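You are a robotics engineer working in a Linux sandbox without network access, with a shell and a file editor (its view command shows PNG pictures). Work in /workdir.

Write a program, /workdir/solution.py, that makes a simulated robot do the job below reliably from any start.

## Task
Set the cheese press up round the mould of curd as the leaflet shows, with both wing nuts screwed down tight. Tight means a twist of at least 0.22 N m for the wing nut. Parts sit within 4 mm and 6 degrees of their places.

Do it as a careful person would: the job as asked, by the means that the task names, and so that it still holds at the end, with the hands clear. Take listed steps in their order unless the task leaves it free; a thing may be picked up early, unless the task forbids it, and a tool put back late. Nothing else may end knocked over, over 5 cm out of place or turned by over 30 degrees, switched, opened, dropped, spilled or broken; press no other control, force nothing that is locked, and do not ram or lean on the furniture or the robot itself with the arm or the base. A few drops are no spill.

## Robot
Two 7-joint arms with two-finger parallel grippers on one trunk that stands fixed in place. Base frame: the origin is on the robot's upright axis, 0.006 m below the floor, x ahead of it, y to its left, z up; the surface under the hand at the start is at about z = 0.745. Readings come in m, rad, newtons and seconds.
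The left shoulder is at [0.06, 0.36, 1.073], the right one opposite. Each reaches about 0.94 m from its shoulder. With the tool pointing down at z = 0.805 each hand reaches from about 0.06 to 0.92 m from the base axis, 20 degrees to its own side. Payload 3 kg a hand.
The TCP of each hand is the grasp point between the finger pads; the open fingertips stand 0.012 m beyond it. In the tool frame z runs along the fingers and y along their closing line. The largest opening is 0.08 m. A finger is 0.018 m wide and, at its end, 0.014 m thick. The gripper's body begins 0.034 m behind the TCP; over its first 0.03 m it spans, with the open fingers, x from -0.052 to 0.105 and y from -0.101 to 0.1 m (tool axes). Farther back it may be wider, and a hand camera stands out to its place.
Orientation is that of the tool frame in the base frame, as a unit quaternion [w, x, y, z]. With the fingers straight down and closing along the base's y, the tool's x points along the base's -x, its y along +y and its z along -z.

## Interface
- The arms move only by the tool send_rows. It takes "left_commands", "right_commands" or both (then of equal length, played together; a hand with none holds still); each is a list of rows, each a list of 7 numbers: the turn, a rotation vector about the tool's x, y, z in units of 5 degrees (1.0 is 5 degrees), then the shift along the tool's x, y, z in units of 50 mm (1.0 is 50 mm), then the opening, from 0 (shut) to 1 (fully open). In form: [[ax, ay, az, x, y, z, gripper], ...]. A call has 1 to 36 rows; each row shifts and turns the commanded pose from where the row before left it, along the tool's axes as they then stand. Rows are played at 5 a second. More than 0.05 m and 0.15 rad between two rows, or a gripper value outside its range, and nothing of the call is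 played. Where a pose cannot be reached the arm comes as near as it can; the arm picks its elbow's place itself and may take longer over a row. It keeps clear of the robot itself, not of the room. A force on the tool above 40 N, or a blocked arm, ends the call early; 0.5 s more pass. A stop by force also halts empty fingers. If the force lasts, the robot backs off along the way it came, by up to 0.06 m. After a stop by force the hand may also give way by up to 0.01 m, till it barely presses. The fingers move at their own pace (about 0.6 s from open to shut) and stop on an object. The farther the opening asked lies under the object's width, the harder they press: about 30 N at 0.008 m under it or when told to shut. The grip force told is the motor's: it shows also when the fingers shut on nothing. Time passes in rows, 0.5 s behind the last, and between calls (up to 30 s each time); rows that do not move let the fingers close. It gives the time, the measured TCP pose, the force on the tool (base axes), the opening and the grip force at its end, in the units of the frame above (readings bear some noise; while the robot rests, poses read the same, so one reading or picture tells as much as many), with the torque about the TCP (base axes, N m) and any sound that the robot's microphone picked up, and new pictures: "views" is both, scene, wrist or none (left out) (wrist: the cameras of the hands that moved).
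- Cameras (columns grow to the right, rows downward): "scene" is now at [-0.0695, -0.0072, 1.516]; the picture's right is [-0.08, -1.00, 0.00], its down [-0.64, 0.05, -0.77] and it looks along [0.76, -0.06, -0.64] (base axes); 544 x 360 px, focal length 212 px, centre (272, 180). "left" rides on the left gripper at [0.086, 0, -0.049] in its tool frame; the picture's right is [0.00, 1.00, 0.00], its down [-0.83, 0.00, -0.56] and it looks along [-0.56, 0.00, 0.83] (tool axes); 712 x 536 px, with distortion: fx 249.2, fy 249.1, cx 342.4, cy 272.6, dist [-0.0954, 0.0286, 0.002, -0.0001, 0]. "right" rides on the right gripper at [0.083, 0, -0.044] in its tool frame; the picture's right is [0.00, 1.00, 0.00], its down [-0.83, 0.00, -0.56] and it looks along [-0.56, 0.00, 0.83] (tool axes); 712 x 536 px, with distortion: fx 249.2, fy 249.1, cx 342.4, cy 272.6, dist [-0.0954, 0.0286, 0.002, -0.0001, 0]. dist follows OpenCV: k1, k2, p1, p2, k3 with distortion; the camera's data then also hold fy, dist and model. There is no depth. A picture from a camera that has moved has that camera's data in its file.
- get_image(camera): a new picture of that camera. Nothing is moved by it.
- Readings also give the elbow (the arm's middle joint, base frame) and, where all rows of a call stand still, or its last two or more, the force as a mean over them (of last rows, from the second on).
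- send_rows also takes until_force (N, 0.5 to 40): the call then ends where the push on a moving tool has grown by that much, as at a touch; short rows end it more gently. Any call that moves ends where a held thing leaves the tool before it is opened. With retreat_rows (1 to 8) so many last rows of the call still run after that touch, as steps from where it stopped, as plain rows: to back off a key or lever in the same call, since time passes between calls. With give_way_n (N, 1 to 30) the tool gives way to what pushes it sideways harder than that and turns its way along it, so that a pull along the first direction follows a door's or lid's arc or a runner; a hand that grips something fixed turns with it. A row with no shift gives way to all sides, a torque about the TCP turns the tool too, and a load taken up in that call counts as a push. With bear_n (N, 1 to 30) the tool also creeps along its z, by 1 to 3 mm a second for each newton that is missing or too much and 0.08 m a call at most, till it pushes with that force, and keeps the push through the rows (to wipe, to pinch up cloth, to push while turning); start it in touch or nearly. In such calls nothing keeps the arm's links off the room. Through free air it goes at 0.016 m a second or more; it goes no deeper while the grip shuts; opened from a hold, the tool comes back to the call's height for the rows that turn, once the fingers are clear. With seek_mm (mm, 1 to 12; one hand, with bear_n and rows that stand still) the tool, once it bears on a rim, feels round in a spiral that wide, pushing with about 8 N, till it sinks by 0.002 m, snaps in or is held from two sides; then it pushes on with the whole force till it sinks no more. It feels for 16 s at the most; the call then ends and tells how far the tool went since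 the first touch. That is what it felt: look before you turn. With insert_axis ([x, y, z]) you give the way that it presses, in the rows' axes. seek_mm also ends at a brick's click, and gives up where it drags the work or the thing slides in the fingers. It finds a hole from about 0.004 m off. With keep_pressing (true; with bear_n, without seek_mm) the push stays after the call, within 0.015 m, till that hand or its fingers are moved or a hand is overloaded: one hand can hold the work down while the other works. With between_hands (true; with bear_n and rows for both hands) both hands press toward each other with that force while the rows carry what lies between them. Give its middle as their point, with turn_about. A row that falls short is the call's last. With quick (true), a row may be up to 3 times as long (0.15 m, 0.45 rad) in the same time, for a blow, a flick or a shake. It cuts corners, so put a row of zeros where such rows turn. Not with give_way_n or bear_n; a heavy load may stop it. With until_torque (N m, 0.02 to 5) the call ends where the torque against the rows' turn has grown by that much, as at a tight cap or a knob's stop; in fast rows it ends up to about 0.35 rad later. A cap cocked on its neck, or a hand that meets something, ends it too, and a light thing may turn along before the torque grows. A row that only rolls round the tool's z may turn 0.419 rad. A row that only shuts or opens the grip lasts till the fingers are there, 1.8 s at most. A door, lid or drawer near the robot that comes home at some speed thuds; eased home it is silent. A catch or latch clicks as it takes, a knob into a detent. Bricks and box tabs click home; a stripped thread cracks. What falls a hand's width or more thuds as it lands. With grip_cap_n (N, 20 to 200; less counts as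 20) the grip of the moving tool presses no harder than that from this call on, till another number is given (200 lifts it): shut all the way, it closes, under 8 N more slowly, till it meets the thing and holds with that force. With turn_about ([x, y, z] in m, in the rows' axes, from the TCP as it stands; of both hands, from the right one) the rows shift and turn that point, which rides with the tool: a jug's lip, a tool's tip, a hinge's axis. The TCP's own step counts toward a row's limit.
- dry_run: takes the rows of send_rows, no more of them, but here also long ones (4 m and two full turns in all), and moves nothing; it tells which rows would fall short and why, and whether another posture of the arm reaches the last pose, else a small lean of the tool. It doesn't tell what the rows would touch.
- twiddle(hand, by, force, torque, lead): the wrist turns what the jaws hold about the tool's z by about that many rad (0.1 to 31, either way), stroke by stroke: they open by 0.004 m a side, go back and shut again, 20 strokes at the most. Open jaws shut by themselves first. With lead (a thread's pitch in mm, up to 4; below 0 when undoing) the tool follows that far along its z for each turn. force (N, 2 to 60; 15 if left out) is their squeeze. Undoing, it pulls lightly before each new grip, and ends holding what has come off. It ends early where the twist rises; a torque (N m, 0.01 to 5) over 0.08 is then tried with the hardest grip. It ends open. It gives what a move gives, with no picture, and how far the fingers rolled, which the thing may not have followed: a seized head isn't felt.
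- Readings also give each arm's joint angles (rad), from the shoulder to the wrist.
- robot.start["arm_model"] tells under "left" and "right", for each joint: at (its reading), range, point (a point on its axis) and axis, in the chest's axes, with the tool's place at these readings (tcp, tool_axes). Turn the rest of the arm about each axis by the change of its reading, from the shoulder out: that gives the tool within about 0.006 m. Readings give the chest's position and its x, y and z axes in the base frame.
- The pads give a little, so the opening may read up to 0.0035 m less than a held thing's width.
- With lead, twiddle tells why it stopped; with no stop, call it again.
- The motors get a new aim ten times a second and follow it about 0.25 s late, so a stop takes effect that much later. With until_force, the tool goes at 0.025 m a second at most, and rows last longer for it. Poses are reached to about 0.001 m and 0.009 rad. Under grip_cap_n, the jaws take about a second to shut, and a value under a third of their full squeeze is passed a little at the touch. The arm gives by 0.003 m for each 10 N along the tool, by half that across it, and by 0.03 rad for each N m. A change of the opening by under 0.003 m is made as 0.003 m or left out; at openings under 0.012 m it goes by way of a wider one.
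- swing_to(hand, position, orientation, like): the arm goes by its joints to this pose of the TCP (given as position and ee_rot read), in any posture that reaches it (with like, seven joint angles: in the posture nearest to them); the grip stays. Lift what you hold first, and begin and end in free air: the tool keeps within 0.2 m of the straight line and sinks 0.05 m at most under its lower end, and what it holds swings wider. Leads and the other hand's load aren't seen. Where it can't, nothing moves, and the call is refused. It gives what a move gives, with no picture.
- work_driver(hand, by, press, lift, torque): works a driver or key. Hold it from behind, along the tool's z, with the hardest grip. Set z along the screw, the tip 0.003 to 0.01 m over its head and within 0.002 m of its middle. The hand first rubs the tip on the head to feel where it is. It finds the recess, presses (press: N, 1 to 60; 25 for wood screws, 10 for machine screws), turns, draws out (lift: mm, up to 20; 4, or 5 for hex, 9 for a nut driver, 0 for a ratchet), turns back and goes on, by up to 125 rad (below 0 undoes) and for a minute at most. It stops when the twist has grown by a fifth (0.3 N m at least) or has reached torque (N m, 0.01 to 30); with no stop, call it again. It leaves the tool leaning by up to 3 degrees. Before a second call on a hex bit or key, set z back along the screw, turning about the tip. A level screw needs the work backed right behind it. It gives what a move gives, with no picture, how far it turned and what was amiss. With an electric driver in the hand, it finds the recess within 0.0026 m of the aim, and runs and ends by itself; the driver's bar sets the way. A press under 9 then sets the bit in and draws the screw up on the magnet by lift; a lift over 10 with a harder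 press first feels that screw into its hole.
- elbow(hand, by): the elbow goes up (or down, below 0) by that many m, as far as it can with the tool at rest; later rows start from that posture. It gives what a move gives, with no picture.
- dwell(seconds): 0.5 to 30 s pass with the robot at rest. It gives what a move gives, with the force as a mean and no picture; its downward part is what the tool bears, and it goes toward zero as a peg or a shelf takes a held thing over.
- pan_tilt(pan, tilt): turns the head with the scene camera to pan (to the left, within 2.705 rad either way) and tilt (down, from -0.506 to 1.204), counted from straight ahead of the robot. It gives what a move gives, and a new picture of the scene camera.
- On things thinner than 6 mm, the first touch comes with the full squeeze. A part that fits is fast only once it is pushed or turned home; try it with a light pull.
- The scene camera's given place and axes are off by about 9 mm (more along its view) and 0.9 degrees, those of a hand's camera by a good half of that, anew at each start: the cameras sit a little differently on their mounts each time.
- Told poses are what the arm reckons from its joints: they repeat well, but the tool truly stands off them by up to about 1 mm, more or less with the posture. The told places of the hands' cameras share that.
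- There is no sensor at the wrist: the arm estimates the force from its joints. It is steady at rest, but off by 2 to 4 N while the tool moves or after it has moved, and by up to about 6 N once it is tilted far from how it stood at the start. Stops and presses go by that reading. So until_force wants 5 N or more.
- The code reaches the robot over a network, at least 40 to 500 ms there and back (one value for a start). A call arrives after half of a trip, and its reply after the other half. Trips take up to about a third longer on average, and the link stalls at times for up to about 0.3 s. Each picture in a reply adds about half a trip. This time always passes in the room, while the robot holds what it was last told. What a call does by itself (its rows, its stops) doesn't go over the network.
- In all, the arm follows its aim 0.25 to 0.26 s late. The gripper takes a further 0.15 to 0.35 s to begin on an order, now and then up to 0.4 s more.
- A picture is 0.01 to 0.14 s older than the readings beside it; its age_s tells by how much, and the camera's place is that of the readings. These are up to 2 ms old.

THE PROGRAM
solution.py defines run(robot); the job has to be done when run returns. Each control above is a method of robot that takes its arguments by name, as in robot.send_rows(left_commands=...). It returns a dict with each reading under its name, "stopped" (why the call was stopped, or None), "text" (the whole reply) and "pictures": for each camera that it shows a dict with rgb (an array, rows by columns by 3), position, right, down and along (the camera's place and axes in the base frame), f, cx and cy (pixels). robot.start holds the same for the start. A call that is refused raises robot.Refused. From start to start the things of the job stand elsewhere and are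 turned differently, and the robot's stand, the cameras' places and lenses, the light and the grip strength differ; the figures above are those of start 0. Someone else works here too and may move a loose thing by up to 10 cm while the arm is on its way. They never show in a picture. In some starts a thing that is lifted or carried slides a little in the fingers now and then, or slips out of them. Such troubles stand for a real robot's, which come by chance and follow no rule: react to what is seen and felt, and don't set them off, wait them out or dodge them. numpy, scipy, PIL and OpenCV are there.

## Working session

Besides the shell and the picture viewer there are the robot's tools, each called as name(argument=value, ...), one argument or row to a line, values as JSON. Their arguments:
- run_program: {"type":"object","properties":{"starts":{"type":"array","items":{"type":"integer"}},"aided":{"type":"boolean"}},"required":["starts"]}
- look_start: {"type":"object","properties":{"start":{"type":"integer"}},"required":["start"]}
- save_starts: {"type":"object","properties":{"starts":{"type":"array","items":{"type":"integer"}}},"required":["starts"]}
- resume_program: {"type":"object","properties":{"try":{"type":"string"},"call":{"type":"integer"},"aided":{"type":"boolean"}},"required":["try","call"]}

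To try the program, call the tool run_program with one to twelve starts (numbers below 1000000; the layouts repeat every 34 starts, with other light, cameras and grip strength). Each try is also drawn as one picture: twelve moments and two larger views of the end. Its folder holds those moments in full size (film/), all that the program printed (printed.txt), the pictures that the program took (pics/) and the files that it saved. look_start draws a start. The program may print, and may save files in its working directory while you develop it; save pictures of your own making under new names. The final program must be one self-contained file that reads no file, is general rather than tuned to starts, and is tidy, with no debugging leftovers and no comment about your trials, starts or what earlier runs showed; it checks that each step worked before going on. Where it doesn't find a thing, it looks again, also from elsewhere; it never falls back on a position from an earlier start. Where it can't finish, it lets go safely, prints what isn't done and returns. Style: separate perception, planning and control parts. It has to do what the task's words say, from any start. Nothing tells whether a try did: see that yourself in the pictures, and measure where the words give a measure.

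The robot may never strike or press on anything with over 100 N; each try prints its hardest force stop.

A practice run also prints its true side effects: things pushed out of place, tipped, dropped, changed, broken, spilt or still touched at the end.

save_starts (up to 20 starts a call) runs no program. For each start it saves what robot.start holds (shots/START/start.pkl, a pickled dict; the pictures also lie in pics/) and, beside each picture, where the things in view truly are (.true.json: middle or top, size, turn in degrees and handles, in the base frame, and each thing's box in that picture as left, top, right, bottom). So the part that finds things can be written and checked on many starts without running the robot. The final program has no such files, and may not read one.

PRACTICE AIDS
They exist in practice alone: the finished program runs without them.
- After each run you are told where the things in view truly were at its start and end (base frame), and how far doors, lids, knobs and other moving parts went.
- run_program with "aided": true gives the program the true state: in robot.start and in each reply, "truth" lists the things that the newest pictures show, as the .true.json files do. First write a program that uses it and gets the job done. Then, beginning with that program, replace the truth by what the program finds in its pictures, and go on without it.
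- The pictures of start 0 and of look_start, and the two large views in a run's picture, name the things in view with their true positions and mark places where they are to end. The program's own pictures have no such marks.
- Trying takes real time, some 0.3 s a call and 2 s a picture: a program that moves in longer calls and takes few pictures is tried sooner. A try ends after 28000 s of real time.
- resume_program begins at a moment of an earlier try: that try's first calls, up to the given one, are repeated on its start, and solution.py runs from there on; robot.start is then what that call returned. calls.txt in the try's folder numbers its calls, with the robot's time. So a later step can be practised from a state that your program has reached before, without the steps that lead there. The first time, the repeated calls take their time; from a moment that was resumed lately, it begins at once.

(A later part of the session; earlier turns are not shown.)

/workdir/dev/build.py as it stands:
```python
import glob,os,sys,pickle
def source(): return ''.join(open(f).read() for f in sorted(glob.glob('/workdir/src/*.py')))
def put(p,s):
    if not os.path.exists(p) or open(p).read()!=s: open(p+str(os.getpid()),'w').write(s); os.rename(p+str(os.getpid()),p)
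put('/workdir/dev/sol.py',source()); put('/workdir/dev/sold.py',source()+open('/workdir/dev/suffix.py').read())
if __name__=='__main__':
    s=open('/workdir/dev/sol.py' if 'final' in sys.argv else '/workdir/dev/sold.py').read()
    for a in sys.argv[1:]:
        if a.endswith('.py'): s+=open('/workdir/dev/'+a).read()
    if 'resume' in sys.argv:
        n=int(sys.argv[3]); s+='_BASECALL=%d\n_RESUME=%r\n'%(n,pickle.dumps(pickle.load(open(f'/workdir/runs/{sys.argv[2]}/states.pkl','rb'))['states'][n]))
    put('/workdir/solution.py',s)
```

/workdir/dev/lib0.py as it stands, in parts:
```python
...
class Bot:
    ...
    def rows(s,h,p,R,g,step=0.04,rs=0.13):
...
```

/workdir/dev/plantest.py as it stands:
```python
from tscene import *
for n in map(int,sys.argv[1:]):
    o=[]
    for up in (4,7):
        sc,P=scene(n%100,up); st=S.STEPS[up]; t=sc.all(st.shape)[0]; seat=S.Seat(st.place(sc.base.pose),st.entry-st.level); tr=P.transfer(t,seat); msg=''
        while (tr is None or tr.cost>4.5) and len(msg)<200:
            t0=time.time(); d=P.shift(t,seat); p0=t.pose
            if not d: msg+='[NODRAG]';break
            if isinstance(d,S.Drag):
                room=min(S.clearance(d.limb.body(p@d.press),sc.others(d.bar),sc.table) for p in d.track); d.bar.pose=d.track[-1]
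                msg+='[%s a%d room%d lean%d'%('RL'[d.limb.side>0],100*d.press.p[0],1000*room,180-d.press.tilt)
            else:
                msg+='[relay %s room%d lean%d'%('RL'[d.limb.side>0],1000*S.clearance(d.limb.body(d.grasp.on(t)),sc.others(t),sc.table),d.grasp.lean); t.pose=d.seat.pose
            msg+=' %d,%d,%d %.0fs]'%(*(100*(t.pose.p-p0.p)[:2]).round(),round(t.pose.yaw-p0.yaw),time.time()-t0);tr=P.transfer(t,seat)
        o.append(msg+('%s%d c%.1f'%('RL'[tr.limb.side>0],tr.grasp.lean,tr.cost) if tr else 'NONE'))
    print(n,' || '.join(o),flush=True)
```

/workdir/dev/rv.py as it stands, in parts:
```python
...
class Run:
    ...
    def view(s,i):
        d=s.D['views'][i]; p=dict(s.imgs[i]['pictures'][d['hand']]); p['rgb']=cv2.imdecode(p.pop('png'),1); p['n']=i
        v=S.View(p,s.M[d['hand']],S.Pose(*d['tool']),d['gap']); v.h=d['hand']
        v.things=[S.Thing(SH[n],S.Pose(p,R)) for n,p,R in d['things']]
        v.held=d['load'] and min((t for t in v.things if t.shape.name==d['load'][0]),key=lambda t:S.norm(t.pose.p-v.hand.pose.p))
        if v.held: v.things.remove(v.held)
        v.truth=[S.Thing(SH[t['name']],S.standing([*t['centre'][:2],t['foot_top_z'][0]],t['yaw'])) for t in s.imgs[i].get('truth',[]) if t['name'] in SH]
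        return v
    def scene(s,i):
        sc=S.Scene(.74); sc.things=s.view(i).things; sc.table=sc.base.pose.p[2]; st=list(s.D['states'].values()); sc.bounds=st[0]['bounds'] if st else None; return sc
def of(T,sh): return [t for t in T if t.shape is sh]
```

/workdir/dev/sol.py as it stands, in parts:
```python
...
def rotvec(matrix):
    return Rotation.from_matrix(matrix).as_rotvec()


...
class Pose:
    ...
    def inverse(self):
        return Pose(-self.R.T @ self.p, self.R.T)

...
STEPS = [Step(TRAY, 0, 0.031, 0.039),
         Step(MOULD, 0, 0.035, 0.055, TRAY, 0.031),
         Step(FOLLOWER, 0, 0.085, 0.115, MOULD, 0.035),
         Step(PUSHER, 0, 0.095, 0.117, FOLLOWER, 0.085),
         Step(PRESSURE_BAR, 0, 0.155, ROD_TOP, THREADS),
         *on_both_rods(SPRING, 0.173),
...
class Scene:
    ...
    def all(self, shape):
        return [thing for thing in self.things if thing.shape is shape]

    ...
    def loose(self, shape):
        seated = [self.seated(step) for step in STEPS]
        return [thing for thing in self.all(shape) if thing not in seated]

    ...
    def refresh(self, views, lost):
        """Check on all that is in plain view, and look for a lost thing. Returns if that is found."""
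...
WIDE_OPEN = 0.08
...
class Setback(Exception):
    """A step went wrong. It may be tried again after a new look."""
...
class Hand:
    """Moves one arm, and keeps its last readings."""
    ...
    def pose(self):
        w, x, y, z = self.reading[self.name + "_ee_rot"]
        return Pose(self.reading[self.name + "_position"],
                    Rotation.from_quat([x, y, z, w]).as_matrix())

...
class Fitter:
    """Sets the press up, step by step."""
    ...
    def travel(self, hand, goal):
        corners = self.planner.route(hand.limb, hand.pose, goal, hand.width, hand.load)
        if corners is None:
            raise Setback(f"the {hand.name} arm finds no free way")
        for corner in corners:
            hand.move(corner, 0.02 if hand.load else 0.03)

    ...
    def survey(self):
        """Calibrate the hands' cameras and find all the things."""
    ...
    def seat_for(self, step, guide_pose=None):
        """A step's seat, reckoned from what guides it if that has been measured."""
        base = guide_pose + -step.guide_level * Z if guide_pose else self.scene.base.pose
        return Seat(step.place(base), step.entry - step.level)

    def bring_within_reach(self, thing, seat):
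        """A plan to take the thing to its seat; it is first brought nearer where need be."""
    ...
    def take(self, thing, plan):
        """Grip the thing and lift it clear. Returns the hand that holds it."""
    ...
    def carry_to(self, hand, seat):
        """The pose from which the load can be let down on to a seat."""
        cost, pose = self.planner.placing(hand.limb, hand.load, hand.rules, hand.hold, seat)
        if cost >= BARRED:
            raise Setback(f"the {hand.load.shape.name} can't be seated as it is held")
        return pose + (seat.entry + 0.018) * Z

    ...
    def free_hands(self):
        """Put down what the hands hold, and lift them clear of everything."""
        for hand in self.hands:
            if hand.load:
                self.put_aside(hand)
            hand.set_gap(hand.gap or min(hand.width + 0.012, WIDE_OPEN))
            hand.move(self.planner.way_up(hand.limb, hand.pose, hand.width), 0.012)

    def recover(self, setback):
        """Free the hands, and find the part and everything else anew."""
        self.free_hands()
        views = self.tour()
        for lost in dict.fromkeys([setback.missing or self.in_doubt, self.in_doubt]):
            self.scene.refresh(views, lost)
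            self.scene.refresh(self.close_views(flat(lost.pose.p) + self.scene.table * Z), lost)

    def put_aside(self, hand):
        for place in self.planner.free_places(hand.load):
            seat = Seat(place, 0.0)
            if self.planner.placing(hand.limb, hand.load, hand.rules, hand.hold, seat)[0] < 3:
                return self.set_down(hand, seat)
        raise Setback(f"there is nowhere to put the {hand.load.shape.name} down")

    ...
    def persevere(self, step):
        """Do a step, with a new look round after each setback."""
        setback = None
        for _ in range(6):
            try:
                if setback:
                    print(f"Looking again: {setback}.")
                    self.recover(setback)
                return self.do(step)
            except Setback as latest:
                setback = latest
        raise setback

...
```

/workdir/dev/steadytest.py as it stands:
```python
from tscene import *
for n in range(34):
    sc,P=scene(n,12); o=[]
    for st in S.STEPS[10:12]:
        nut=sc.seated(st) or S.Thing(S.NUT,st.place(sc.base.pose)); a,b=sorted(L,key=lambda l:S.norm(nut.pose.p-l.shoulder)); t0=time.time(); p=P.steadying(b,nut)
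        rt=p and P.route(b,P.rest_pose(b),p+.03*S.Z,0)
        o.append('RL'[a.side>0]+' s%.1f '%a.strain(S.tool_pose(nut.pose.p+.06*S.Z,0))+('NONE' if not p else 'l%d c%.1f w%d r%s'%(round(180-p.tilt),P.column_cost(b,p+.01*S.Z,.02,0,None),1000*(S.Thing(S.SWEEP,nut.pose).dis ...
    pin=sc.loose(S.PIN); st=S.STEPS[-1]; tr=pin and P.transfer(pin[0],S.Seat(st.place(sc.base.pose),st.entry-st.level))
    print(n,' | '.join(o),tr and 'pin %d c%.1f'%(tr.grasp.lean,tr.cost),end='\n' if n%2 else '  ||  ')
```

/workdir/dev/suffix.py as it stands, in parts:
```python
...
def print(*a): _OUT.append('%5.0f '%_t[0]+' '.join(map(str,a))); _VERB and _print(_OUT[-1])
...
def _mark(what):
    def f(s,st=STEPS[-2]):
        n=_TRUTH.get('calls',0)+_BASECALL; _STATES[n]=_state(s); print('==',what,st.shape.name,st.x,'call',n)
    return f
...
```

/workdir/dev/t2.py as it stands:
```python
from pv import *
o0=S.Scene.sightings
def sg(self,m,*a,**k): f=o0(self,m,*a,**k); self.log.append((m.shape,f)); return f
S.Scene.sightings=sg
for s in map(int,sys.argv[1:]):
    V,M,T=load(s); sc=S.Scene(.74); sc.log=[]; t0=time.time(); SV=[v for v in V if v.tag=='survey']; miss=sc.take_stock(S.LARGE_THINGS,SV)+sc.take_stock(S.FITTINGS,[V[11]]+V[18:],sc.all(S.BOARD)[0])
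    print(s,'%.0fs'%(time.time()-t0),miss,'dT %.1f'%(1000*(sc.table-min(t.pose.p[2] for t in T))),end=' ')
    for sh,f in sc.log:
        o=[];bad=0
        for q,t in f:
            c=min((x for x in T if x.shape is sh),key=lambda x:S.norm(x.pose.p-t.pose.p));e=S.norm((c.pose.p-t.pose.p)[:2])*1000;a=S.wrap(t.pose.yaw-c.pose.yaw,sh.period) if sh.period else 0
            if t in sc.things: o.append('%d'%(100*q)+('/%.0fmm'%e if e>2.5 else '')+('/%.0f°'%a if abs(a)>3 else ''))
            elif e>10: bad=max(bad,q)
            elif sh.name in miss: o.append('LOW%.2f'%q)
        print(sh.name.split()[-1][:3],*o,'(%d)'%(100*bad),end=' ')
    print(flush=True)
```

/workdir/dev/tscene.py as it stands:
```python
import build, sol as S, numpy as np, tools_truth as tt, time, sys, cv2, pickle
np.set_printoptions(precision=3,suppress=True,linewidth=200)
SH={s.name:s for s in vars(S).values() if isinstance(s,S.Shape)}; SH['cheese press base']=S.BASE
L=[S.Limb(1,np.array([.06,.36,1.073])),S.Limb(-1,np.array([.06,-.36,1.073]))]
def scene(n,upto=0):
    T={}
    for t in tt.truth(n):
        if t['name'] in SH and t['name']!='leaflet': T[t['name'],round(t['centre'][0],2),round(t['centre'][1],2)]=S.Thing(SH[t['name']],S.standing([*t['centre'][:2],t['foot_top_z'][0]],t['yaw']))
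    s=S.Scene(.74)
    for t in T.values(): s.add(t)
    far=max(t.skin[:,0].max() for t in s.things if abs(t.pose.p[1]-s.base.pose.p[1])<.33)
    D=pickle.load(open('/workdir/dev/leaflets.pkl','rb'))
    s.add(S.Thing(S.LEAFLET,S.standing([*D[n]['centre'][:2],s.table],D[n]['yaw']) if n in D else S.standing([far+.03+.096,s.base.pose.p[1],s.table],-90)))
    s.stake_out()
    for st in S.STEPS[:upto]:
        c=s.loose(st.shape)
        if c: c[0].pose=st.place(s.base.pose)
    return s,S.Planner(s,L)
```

```bash
cd /workdir/dev && cat > inject.py <<'E'

# ---- dev: injected drops
_DROP=[None]; _dice=[None]
_follow=Hand.follow
def _follow2(h,poses,**o):
    if h.load and _DROP[0] is not None and not o:
        if _DROP[0]>=len(poses): _DROP[0]-=len(poses)
        else:
            k=_DROP[0]; _DROP[0]=None; poses=(poses+poses[-1:]*3)[:k+4]; rows=[]; g=h.width+.007; t=h.load; h.load=None
            for i,(a,b) in enumerate(zip([h.pose,*poses],poses)):
                s=a.inverse()@b; rows.append(np.r_[np.degrees(rotvec(s.R))/5,s.p/.05,(g if i>=k else 0)/WIDE_OPEN].tolist())
            h.order('send_rows',**{h.name+'_commands':rows}); t.pose=h.pose@h.hold; h.gap=g
            print(' DROP',t.shape.name,'row',k,'height %.0f'%(1000*(t.lowest-_F[-1].scene.table)))
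            raise Setback('the %s has left the fingers'%t.shape.name)
    return _follow(h,poses,**o)
Hand.follow=_follow2
E
cat > droptest.py <<'E'

def _assemble(s):
    s.survey(); dice=np.random.default_rng(int(1e5*s.scene.table)); _mark('drops')(s)
    order=[5,8,10,12,7,6,9,11,4,3,2,1,0] if dice.random()<.5 else [0,1,2,3,4,5,6,8,9,10,11,12,7]
    done=[]
    for i in order:
        step=STEPS[i]; c=[t for t in s.scene.loose(step.shape) if t not in done]
        if not c: continue
        t=min(c,key=lambda t:t.pose.p[1]); done.append(t); s.in_doubt=t; seat=s.seat_for(step); _mark('drop')(s,step); setback=None; drops=0
        for k in range(4):
            try:
                if setback: print('Looking again:',setback); s.recover(setback)
                hand=s.take(t,s.bring_within_reach(t,seat))
                if drops<1+(i in (10,12)):
                    drops+=1; _DROP[0]=int(dice.integers(0,5)); s.travel(hand,s.carry_to(hand,seat))
                print('RECOVERED',t.shape.name); s.put_aside(hand); setback=None; break
            except Setback as e: setback=e
            except Exception: print(traceback.format_exc()[-700:]); setback=Setback('bug'); break
        if setback:
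            print('FAILED',t.shape.name,setback)
            try: s.free_hands()
            except Setback as e: print('stuck',e); return
Fitter.assemble=_assemble
E
python build.py inject.py droptest.py; sed -i 's/^o0=S.Scene.sightings/o0=S.sighting/; s/^def sg(self,m.*/def sg(g,*a):\n    f=o0(g,*a)\n    if not sc.log or sc.log[-1][0] is not g.shape: sc.log.append((g.shape,[]))\n    sc.log[-1][1].append(f); return f/; s/^S.Scene.sightings=sg/S.sighting=sg/' t2.py; python t2.py 0 1 2 3 4 5 | cut -c1-220 &
cat > reloc.py <<'E'
from rv import *
for r,sh,a,b,c in (('021_start5',S.PUSHER,37,47,50),('021_start13',S.FOLLOWER,30,40,43)):
    R=Run(r); sc=R.scene(a); t=sc.all(sh)[0]
    for V in ([R.view(i) for i in range(a,b)],[R.view(i) for i in range(b,c)]):
        P={x:x.pose for x in sc.things}; t0=time.time(); ok=sc.refresh(V,t); tr=[x for v in V for x in of(v.truth,sh)][-1]
        print(r,ok,1000*(t.pose.p-tr.pose.p),t.pose.tilt,[x.shape.name for x in P if x.pose is not P[x]],'%.0fs'%(time.time()-t0))
E
python reloc.py; wait; python plantest.py 0 1 2 3 4 5 6 7 8 & python plantest.py 9 10 11 12 13 14 15 16; wait
```

```text
021_start5 True [-0.89  0.55  1.03] 0.0 ['pusher block'] 7s
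021_start5 True [-0.45  0.26  1.03] 0.0 ['pusher block'] 4s
021_start13 True [-0.42  1.42 -0.27] 0.0 ['follower disc'] 26s
021_start13 True [-0.23  0.64 -0.27] 0.0 ['follower disc'] 1s
0 23s [] dT 0.4 bas 103 (33) lea 113 (59) boa 109 (61) tra 112 (10) mou 105/3mm (24) bar 99 (54) bar 105 (39) dis 95 (36) blo 107 (42) pin 91 (4) spr 112 109 (0) was 114 116 (9) nut 101 104 (11) 
1 23s [] dT 0.2 bas 98 (23) lea 96/4mm (54) boa 99 (53) tra 110 (11) mou 99 (19) bar 109 (32) bar 105 (27) dis 90 (30) blo 95 (16) pin 104 (8) spr 113 118 (0) was 115 115 (11) nut 80 96 (7) 
2 23s [] dT 0.0 bas 97 (23) lea 109/3mm (58) boa 103 (54) tra 111 (30) mou 85/5mm (11) bar 101 (35) bar 106 (34) dis 97 (33) blo 103 (16) pin 102 (7) spr 105 111 (0) was 117 117 (15) nut 74 93 (58) 
3 23s [] dT -0.3 bas 101 (34) lea 104 (44) boa 104 (23) tra 110 (22) mou 109 (15) bar 104 (47) bar 105 (42) dis 91 (40) blo 104 (28) pin 77 (4) spr 110 113 (0) was 114 118 (16) nut 99 94 (22) 
4 24s [] dT 0.9 bas 97 (17) lea 111/3mm (70) boa 105 (57) tra 114 (14) mou 106 (12) bar 105 (33) bar 112 (40) dis 96 (35) blo 98 (32) pin 85 (5) spr 113 111 (0) was 116 113 (7) nut 99 109 (30) 
5 23s [] dT 1.1 bas 96 (14) lea 103/3mm (55) boa 104 (47) tra 112 (35) mou 106 (24) bar 100 (32) bar 105 (33) dis 97 (38) blo 88 (20) pin 83 (6) spr 109 111 (0) was 110 112 (12) nut 100 100 (25) 
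9 [L a-8 room23 lean46 -2,16,0 11s]L0 c2.3 || [R a7 room28 lean12 -2,-8,-15 20s]R-10 c2.3
10 [L a-8 room25 lean51 -2,20,2 8s]L0 c3.0 || [R a8 room26 lean14 -3,-7,-13 14s]R-10 c1.9
0 [L a-8 room7 lean38 0,11,8 31s][L a-8 room29 lean17 -12,7,57 16s]R0 c3.0 || [R a8 room29 lean5 -1,-6,-6 8s]R-10 c2.0
1 [L a-8 room29 lean38 0,11,-15 14s]L0 c3.2 || [R a8 room27 lean15 -2,2,-21 6s]R-10 c2.2
11 [L a-8 room28 lean34 -2,10,17 10s]L0 c2.9 || [R a8 room30 lean16 -3,-3,-16 16s]R-10 c2.2
2 [L a-7 room15 lean41 -1,18,0 9s]L0 c3.1 || [R a9 room28 lean14 -2,-8,-18 14s]R0 c1.8
12 [R a8 room17 lean42 0,-4,0 11s][relay R room19 lean28 -20,25,92 4s]L10 c2.0 || [R a0 room30 lean5 -3,1,0 6s]R0 c1.1
13 [L a-7 room28 lean42 -3,12,15 7s]L0 c3.0 || R0 c2.7
3 [relay R room23 lean38 -16,22,100 15s]L0 c2.4 || R0 c1.0
4 [L a-7 room29 lean31 1,13,5 10s]L0 c2.9 || [R a0 room29 lean11 -2,-18,0 27s]R0 c1.4
14 [L a-8 room30 lean35 0,12,-4 15s]L0 c3.4 || [R a7 room17 lean13 -1,-21,-15 26s]R0 c1.0
15 [L a-8 room29 lean43 -2,18,-6 8s]L0 c3.0 || [R a0 room21 lean16 -1,-24,0 21s]R10 c1.6
5 [R a7 room26 lean37 -1,-1,-6 13s][relay R room18 lean28 -21,23,93 8s]L0 c2.4 || [R a8 room30 lean5 -2,-1,-9 15s]R0 c1.3
6 [L a-8 room30 lean41 0,18,0 10s]L0 c2.8 || [R a7 room29 lean24 0,-6,0 14s]R0 c1.2
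7 [R a8 room23 lean34 -5,-14,-17 12s]R0 c2.2 || R0 c1.0
8 [L a-8 room24 lean49 -2,16,7 13s]L0 c3.1 || [R a1 room29 lean33 -7,1,0 7s]R0 c1.3
16 [L a-7 room18 lean37 -4,17,11 6s]L0 c3.3 || [R a7 room21 lean14 0,-2,0 51s][R a8 room15 lean15 0,-2,0 54s][R a7 room7 lean19 -1,-15,-22 37s]R-10 c2.0
```

```bash
cd /workdir/dev && sed -i 's/key=lambda l:S.norm(nut.pose.p-l.shoulder))/key=lambda l:l.side*(nut.pose.p-sc.base.pose.p)[1]<0)/' steadytest.py; (python plantest.py $(seq 17 33) > /tmp/plan.txt 2>&1; python steadytest.py > /tmp/steady.txt 2>&1) > /dev/null 2>&1 &
sleep 1; tail -3 ../solution.py
```

```text
            try: s.free_hands()
            except Setback as e: print('stuck',e); return
Fitter.assemble=_assemble
```

run_program(
  starts=[1,6,7,8,9,11],
  aided=true,
)

```text
start 1: the program ran to its end; ended at 2236 s after 1164 calls; force stops 0; side effects: none; picture: runs/022_start1/film.png
truly, at the start (base frame, m): cheese press base middle [0.669, 0.023, 0.871], turned -76.0 degrees; whey tray middle [0.631, 0.247, 0.76], turned -102.0 degrees; cheese mould middle [0.808, 0.27, 0.788], turned -90.0 degrees; follower disc middle [0.683, 0.437, 0.764], turned -89.0 degrees; pusher block middle [0.577, 0.417, 0.778], turned -91.0 degrees; pressure bar middle [0.828, 0.055, 0.757], turned -71.0 degrees; gauge pin middle [0.763, -0.327, 0.797], turned -78.0 degrees; press spring middle [0.734, -0.191, 0.776], turned -78.0 degrees; press spring middle [0.749, -0.259, 0.776], turned -78.0 degrees; top bar middle [0.907, -0.233, 0.756], turned -97.0 degrees; steel washer middle [0.666, -0.205, 0.768], turned -78.0 degrees; steel washer middle [0.68, -0.274, 0.768], turned -78.0 degrees; wing nut middle [0.602, -0.219, 0.767], turned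 -78.0 degrees; wing nut middle [0.617, -0.287, 0.767], turned -78.0 degrees; fittings board middle [0.684, -0.268, 0.765], turned -78.0 degrees
truly, at the end (base frame, m):

start 6: the program ran to its end; ended at 1092 s after 487 calls; force stops 0; side effects: cp gauge is still touched; picture: runs/022_start6/film.png
truly, at the start (base frame, m): cheese press base middle [0.648, 0.007, 0.867], turned -106.0 degrees; whey tray middle [0.647, 0.24, 0.756], turned -107.0 degrees; cheese mould middle [0.859, 0.201, 0.784], turned -80.0 degrees; follower disc middle [0.833, 0.324, 0.76], turned -112.0 degrees; pusher block middle [0.713, 0.367, 0.774], turned -92.0 degrees; pressure bar middle [0.796, 0.006, 0.753], turned -91.0 degrees; gauge pin middle [0.755, -0.324, 0.793], turned -81.0 degrees; press spring middle [0.733, -0.185, 0.772], turned -81.0 degrees; press spring middle [0.744, -0.254, 0.772], turned -81.0 degrees; top bar middle [0.836, -0.266, 0.752], turned -90.0 degrees; steel washer middle [0.664, -0.196, 0.764], turned -81.0 degrees; steel washer middle [0.675, -0.265, 0.764], turned -81.0 degrees; wing nut middle [0.6, -0.206, 0.763], turned -81.0 degrees; wing nut middle [0.611, -0.275, 0.763], turned -81.0 degrees; fittings board middle [0.679, -0.259, 0.761], turned -81.0 degrees
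truly, at the end (base frame, m): cheese press base middle [0.648, 0.007, 0.867], turned -106.0 degrees; whey tray middle [0.647, 0.24, 0.756], turned -107.0 degrees; cheese mould middle [0.859, 0.201, 0.784], turned -80.0 degrees; follower disc middle [0.833, 0.324, 0.76], turned -112.0 degrees; pusher block middle [0.713, 0.367, 0.774], turned -92.0 degrees; pressure bar middle [0.796, 0.006, 0.753], turned -91.0 degrees; gauge pin middle [0.799, -0.44, 0.804], turned -2.0 degrees; press spring middle [0.733, -0.185, 0.772], turned -81.0 degrees; press spring middle [0.759, -0.401, 0.764], turned -77.0 degrees; top bar middle [0.836, -0.266, 0.752], turned -90.0 degrees; steel washer middle [0.664, -0.196, 0.764], turned -81.0 degrees; steel washer middle [0.679, -0.44, 0.746], turned -105.0 degrees; wing nut middle [0.6, -0.206, 0.763], turned -81.0 degrees; wing nut middle [0.638, -0.216, 0.763], turned -89.0 degrees; fittings board middle [0.679, -0.259, 0.761], turned -81.0 degrees; rennet bottle middle [1.161, -0.411, 0.794], turned -89.0 degrees

start 7: the program ran to its end; ended at 2377 s after 1182 calls; force stops 0; side effects: none; picture: runs/022_start7/film.png
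truly, at the start (base frame, m): cheese press base middle [0.672, -0.058, 0.862], turned -107.0 degrees; whey tray middle [0.682, 0.167, 0.752], turned -94.0 degrees; cheese mould middle [0.857, 0.128, 0.78], turned -101.0 degrees; follower disc middle [0.747, 0.326, 0.755], turned -118.0 degrees; pusher block middle [0.613, 0.315, 0.769], turned -108.0 degrees; pressure bar middle [0.877, -0.092, 0.748], turned -91.0 degrees; gauge pin middle [0.665, -0.486, 0.788], turned -115.0 degrees; press spring middle [0.725, -0.36, 0.767], turned -115.0 degrees; press spring middle [0.695, -0.423, 0.767], turned -115.0 degrees; top bar middle [0.858, -0.343, 0.747], turned -112.0 degrees; steel washer middle [0.662, -0.33, 0.759], turned -115.0 degrees; steel washer middle [0.632, -0.393, 0.759], turned -115.0 degrees; wing nut middle [0.603, -0.302, 0.758], turned -115.0 degrees; wing nut middle [0.573, -0.365, 0.758], turned -115.0 degrees; fittings board middle [0.638, -0.391, 0.756], turned -115.0 degrees
truly, at the end (base frame, m): cheese press base middle [0.672, -0.058, 0.862], turned -107.0 degrees; whey tray middle [0.56, 0.16, 0.752], turned -98.0 degrees; cheese mould middle [0.841, 0.121, 0.78], turned -143.0 degrees; follower disc middle [0.761, 0.279, 0.755], turned -105.0 degrees; pusher block middle [0.6, 0.279, 0.769], turned -108.0 degrees; pressure bar middle [0.84, -0.521, 0.748], turned -150.0 degrees; gauge pin middle [0.627, -0.431, 0.754], turned 27.0 degrees; press spring middle [0.8, -0.441, 0.759], turned -45.0 degrees; press spring middle [0.758, -0.284, 0.759], turned -73.0 degrees; top bar middle [0.879, -0.281, 0.747], turned 150.0 degrees; steel washer middle [0.84, -0.361, 0.741], turned -177.0 degrees; wing nut middle [0.756, -0.48, 0.75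], turned 179.0 degrees; wing nut middle [0.559, -0.2, 0.75], turned -180.0 degrees

start 8: the program ran to its end; ended at 1833 s after 936 calls; force stops 0; side effects: cp nut2 is still touched; picture: runs/022_start8/film.png
truly, at the start (base frame, m): cheese press base middle [0.7, -0.066, 0.856], turned -102.0 degrees; whey tray middle [0.68, 0.176, 0.745], turned -97.0 degrees; cheese mould middle [0.824, 0.149, 0.773], turned -88.0 degrees; follower disc middle [0.824, 0.358, 0.749], turned -129.0 degrees; pusher block middle [0.62, 0.297, 0.763], turned -98.0 degrees; pressure bar middle [0.84, -0.044, 0.742], turned -92.0 degrees; gauge pin middle [0.733, -0.415, 0.782], turned -97.0 degrees; press spring middle [0.749, -0.276, 0.761], turned -97.0 degrees; press spring middle [0.741, -0.345, 0.761], turned -97.0 degrees; top bar middle [0.914, -0.329, 0.741], turned -83.0 degrees; steel washer middle [0.68, -0.268, 0.752], turned -97.0 degrees; steel washer middle [0.672, -0.337, 0.752], turned -97.0 degrees; wing nut middle [0.615, -0.26, 0.752], turned -97.0 degrees; wing nut middle [0.607, -0.33, 0.752], turned -97.0 degrees; fittings board middle [0.677, -0.333, 0.75], turned -97.0 degrees
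truly, at the end (base frame, m): cheese press base middle [0.7, -0.066, 0.856], turned -102.0 degrees; whey tray middle [0.681, 0.199, 0.745], turned -75.0 degrees; cheese mould middle [0.839, 0.16, 0.773], turned -119.0 degrees; follower disc middle [0.801, 0.28, 0.749], turned -130.0 degrees; pusher block middle [0.64, 0.361, 0.763], turned -104.0 degrees; pressure bar middle [0.8, -0.479, 0.742], turned 61.0 degrees; gauge pin middle [0.743, -0.417, 0.782], turned -98.0 degrees; press spring middle [0.72, 0.361, 0.753], turned 44.0 degrees; press spring middle [0.64, -0.521, 0.753], turned 105.0 degrees; top bar middle [0.914, -0.329, 0.741], turned -83.0 degrees; steel washer middle [0.838, -0.281, 0.734], turned -154.0 degrees; steel washer middle [0.68, -0.48, 0.734], turned -90.0 degrees; wing nut middle [0.627, -0.261, 0.752], turned -96.0 degrees; wing nut middle [0.623, -0.3, 0.777], turned -96.0 degrees; fittings board middle [0.687, -0.335, 0.75], turned -97.0 degrees

start 9: the program ran to its end; ended at 2445 s after 1171 calls; force stops 0; side effects: cp gauge on the floor; picture: runs/022_start9/film.png
truly, at the start (base frame, m): cheese press base middle [0.693, 0.01, 0.853], turned -82.0 degrees; whey tray middle [0.577, 0.273, 0.742], turned -90.0 degrees; cheese mould middle [0.746, 0.264, 0.77], turned -70.0 degrees; follower disc middle [0.762, 0.441, 0.746], turned -72.0 degrees; pusher block middle [0.598, 0.423, 0.76], turned -74.0 degrees; pressure bar middle [0.83, 0.04, 0.739], turned -84.0 degrees; gauge pin middle [0.764, -0.317, 0.779], turned -75.0 degrees; press spring middle [0.728, -0.182, 0.758], turned -75.0 degrees; press spring middle [0.746, -0.25, 0.758], turned -75.0 degrees; top bar middle [0.865, -0.23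, 0.738], turned -80.0 degrees; steel washer middle [0.66, -0.2, 0.75], turned -75.0 degrees; steel washer middle [0.679, -0.268, 0.75], turned -75.0 degrees; wing nut middle [0.598, -0.217, 0.749], turned -75.0 degrees; wing nut middle [0.616, -0.285, 0.749], turned -75.0 degrees; fittings board middle [0.682, -0.262, 0.747], turned -75.0 degrees
truly, at the end (base frame, m): cheese press base middle [0.693, 0.01, 0.853], turned -82.0 degrees; whey tray middle [0.601, 0.28, 0.742], turned -61.0 degrees; cheese mould middle [0.76, 0.24, 0.77], turned -82.0 degrees; follower disc middle [0.8, 0.401, 0.746], turned -58.0 degrees; pusher block middle [0.64, 0.401, 0.76], turned -43.0 degrees; pressure bar middle [0.84, 0.046, 0.739], turned -82.0 degrees; press spring middle [0.76, -0.441, 0.75], turned -91.0 degrees; press spring middle [0.719, -0.4, 0.75], turned -89.0 degrees; top bar middle [0.84, -0.44, 0.738], turned -120.0 degrees; steel washer middle [0.6, -0.44, 0.732], turned -74.0 degrees; steel washer middle [0.679, -0.44, 0.732], turned -165.0 degrees; wing nut middle [0.597, -0.216, 0.749], turned -75.0 degrees; wing nut middle [0.623, -0.234, 0.749], turned -75.0 degrees; fittings board middle [0.682, -0.26, 0.747], turned -75.0 degrees; cheese salt box middle [1.199, -0.465, 0.8], turned -100.0 degrees; rennet bottle middle [1.193, -0.33, 0.78], turned -84.0 degrees

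start 11: the program ran to its end; ended at 2513 s after 1250 calls; force stops 0; side effects: none; picture: runs/022_start11/film.png
truly, at the start (base frame, m): cheese press base middle [0.673, -0.038, 0.868], turned -73.0 degrees; whey tray middle [0.671, 0.216, 0.757], turned -94.0 degrees; cheese mould middle [0.861, 0.223, 0.785], turned -111.0 degrees; follower disc middle [0.772, 0.375, 0.761], turned -86.0 degrees; pusher block middle [0.593, 0.363, 0.775], turned -68.0 degrees; pressure bar middle [0.86, 0.012, 0.754], turned -98.0 degrees; gauge pin middle [0.717, -0.4, 0.794], turned -99.0 degrees; press spring middle [0.739, -0.262, 0.773], turned -99.0 degrees; press spring middle [0.728, -0.331, 0.773], turned -99.0 degrees; top bar middle [0.908, -0.245, 0.753], turned -95.0 degrees; steel washer middle [0.67, -0.251, 0.765], turned -99.0 degrees; steel washer middle [0.659, -0.32, 0.765], turned -99.0 degrees; wing nut middle [0.605, -0.241, 0.764], turned -99.0 degrees; wing nut middle [0.594, -0.31, 0.764], turned -99.0 degrees; fittings board middle [0.664, -0.316, 0.762], turned -99.0 degrees
truly, at the end (base frame, m): cheese press base middle [0.673, -0.038, 0.868], turned -73.0 degrees; whey tray middle [0.64, 0.199, 0.757], turned -98.0 degrees; cheese mould middle [0.839, 0.199, 0.785], turned -91.0 degrees; follower disc middle [0.76, 0.36, 0.761], turned -87.0 degrees; pusher block middle [0.68, 0.4, 0.775], turned 59.0 degrees; pressure bar middle [0.88, -0.439, 0.754], turned -150.0 degrees; gauge pin middle [0.599, -0.479, 0.786], turned -173.0 degrees; press spring middle [0.746, -0.196, 0.755], turned -11.0 degrees; press spring middle [0.801, -0.359, 0.765], turned -156.0 degrees; top bar middle [0.881, -0.518, 0.753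], turned -150.0 degrees; steel washer middle [0.68, -0.479, 0.747], turned -158.0 degrees; steel washer middle [0.84, -0.279, 0.747], turned -151.0 degrees; wing nut middle [0.59, -0.237, 0.762], turned -1.0 degrees; wing nut middle [0.644, -0.202, 0.756], turned 13.0 degrees; fittings board middle [0.667, -0.316, 0.762], turned -99.0 degrees; cheese salt box middle [1.171, -0.576, 0.815], turned -105.0 degrees
```

```bash
cd /workdir/dev; cat > dsum <<'E'
#!/bin/bash
# one line per part of a drop test
for r in "$@"; do echo "## $r"; W=300 ./lg $r | awk '
/== (drop|install|tighten)/{printf "\n%s %s@%s:",$4,$5,$1; next}
/DROP/{printf " D%s",$NF; next}
/relocate/{t=""; if(match($0,/tilt [0-9]+\/[0-9]+/)) t=substr($0,RSTART+5,RLENGTH-5); printf " %s%s",($0~/True/?"+":"-"),t; next}
/ take /{match($0,/tilt [0-9>]+/); s=substr($0,RSTART+5,RLENGTH-5); printf " T%s",(s=="0>0"?"":s); next}
/ slide /{printf " slide"; next}
/Looking again/{ if($0!~/has left the fingers/ || prev!~/DROP/){sub(/.*Looking again: (the )?/,""); printf " {%s}",$0}; next}
/RECOVERED/{printf " OK"; next}
/FAILED|stuck|Error/{$1=""; printf " !!%s",$0}
{prev=$0}' | sed 's/{[a-z ]* has left the fingers.\?}/{left}/g; s/[a-z ]* is not where it was expected/notthere/g; s/the fingers //g; s/fingers //g'; echo; done
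E
chmod +x dsum; ./dsum 022_start{1,6,7,8,9,11} | grep -v '^$'; cat /tmp/plan.txt | grep -c . ; grep 'NO' /tmp/plan.txt /tmp/steady.txt
```

```text
## 022_start1
wing nut@65:
whey tray@65: T D46 {left} + + T OK
cheese mould@170: T D78 {left} - + T OK
follower disc@282: T D120 {left} + + T OK
pusher block@375: T D44 {left} +89/90 +90/90 T90>0 T {notthere} + + T OK
pressure bar@567: slide T T D96 {left} + + slide T OK
press spring@789: T D126 {left} + + T OK
press spring@892: T D183 {left} + + T OK
steel washer@989: T D107 {left} +0/180 +0/180 T OK
steel washer@1080: T D108 {left} + + + + + T28>0 OK
wing nut@1234: T D102 {left} + + + + T D138 {left} + + T OK
wing nut@1494: T D96 {left} + + T OK
gauge pin@1626: T D87 {left} + + T86>0 T {notthere} + + + T86>0 T D79 {left} + + T89>90 T86>0 T OK
top bar@2043: slide slide T {right arm finds no free way} D18 {left} + + T OK
## 022_start6
wing nut@75:
press spring@75: T D113 {left} + + T OK
steel washer@212: T D133 {left} + + T OK
wing nut@341: T D114 {left} + + + T D108 {left} + + {wing nut is out of reach} + + !! FAILED wing nut the wing nut is out of reach
gauge pin@718: T D108 {left} +86/87 +88/87 T88>90 T86>0 T {notthere} +87/87 +88/87 T88>0 T D95 {left} +82/80 +80/80 T80>0 !! FAILED gauge pin the gauge pin has turned in !! stuck the gauge pin has turned in the fingers
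## 022_start7
wing nut@72:
press spring@72: T D114 {left} + + T OK
steel washer@181: T D65 {left} + + + T OK
wing nut@291: T D82 {left} + + T {notthere} + + T D103 {left} + + T OK
gauge pin@691: T D105 {left} +87/87 +84/87 T84>90 {met something above the gauge pin} +85/87 +88/87 T88>90 T86>0 T {notthere} +88/87 +87/87 T87>0 T D91 !! FAILED gauge pin the gauge pin has left the fingers
top bar@1050: T D137 {left} + + T OK
press spring@1165: T D138 {left} +88/90 +90/90 T90>90 {left} +91/90 +91/90 T91>90 T90>0 T OK
steel washer@1448: T D126 {left} +88/96 + + T OK
wing nut@1557: T D96 {left} +87/87 + + T OK
pressure bar@1714: slide T T D78 {left} + + + T OK
pusher block@1914: T D63 {left} + + T OK
follower disc@2025: T D66 {left} + + T OK
cheese mould@2126: T D79 {left} + + T OK
whey tray@2245: T D46 {left} + + T OK
## 022_start8
wing nut@71:
whey tray@71: T D54 {left} +15/15 +15/15 T15>0 {notthere} + + T OK
cheese mould@246: T D68 {left} + + T OK
follower disc@346: T D69 {left} + + T OK
pusher block@438: T D20 {left} + + T OK
pressure bar@536: slide T T D124 {left} + + T OK
press spring@741: T D101 {left} +88/90 +86/0 T86>90 T90>0 T OK
press spring@908: T D98 {left} + -0/90 + + + + +34/180 T34>0 {notthere} -34/180 +87/90 T87>90 {notthere} +135/90 +90/90 T90>90 T90>0 T OK
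steel washer@1322: T D84 {left} +27/34 +32/34 T32>0 OK
steel washer@1423: T D155 {left} + + + + + + + T OK
wing nut@1581: T D119 {left} + + T D94 {left} + + T OK {there is nowhere to put the wing nut down} !! FAILED wing nut there is nowhere to put the wing nut down !! stuck there is nowhere to put the wing nut down
## 022_start9
wing nut@68:
whey tray@68: T D50 {left} + + T OK
cheese mould@180: T D44 {left} + + T OK
follower disc@294: T {notthere} + + T D116 {left} + + T OK
pusher block@444: T D78 {left} +90/90 +90/90 T90>0 T OK
pressure bar@572: slide slide slide {pressure bar is out of reach} + + {pressure bar is out of reach} + + {pressure bar is out of reach} + + !! FAILED pressure bar the pressure bar is out of reach
press spring@1020: T D125 {left} + + T OK
press spring@1114: T D130 {left} + + T OK
steel washer@1220: T D144 {left} + + T OK
steel washer@1317: T D197 {left} + + T OK
wing nut@1407: T D138 {left} + + {wing nut is out of reach} + + {wing nut is out of reach} + + !! FAILED wing nut the wing nut is out of reach
wing nut@1717: {wing nut is out of reach} + + {wing nut is out of reach} + + {wing nut is out of reach} + + !! FAILED wing nut the wing nut is out of reach
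gauge pin@2000: T D115 {left} +81/87 +81/87 T81>0 T {notthere} +82/80 +82/80 T82>90 {left} +80/80 +80/80 T80>0 T D105 !! FAILED gauge pin the gauge pin has left the fingers
top bar@2327: slide T D77 {left} + + T OK
## 022_start11
wing nut@67:
whey tray@67: T D41 {left} + + T OK
cheese mould@164: T {left} + + T D88 {left} + + T OK
follower disc@344: T D167 {left} + + T OK
pusher block@440: T D112 {left} +91/90 +90/90 T90>0 T OK
pressure bar@573: slide T T D57 {left} + + T OK
press spring@779: T D104 {left} + + T OK
press spring@890: T D168 {left} +90/90 +90/90 {press spring is out of reach} +90/90 -90/90 {press spring is out of reach} +91/90 +89/90 !! FAILED press spring the press spring is out of reach
steel washer@1096: T D139 {left} + + T OK
steel washer@1196: T D160 {left} + + T OK
wing nut@1290: T D150 {left} + + T D140 {left} + + {wing nut is out of reach} + + !! FAILED wing nut the wing nut is out of reach
wing nut@1624: T D88 {left} +8/0 +89/0 T89>0 {notthere} -89/0 +90/0 T90>0 {notthere} +90/0 +91/0 !! FAILED wing nut the wing nut is out of reach
gauge pin@1937: T D93 {left} +89/87 +86/87 T86>0 T {left} +87/87 +88/87 T88>0 T D70 {left} +87/87 +87/87 T87>0 T OK
top bar@2350: slide T D19 {left} +4/6 +5/6 T5>0 OK
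17
```

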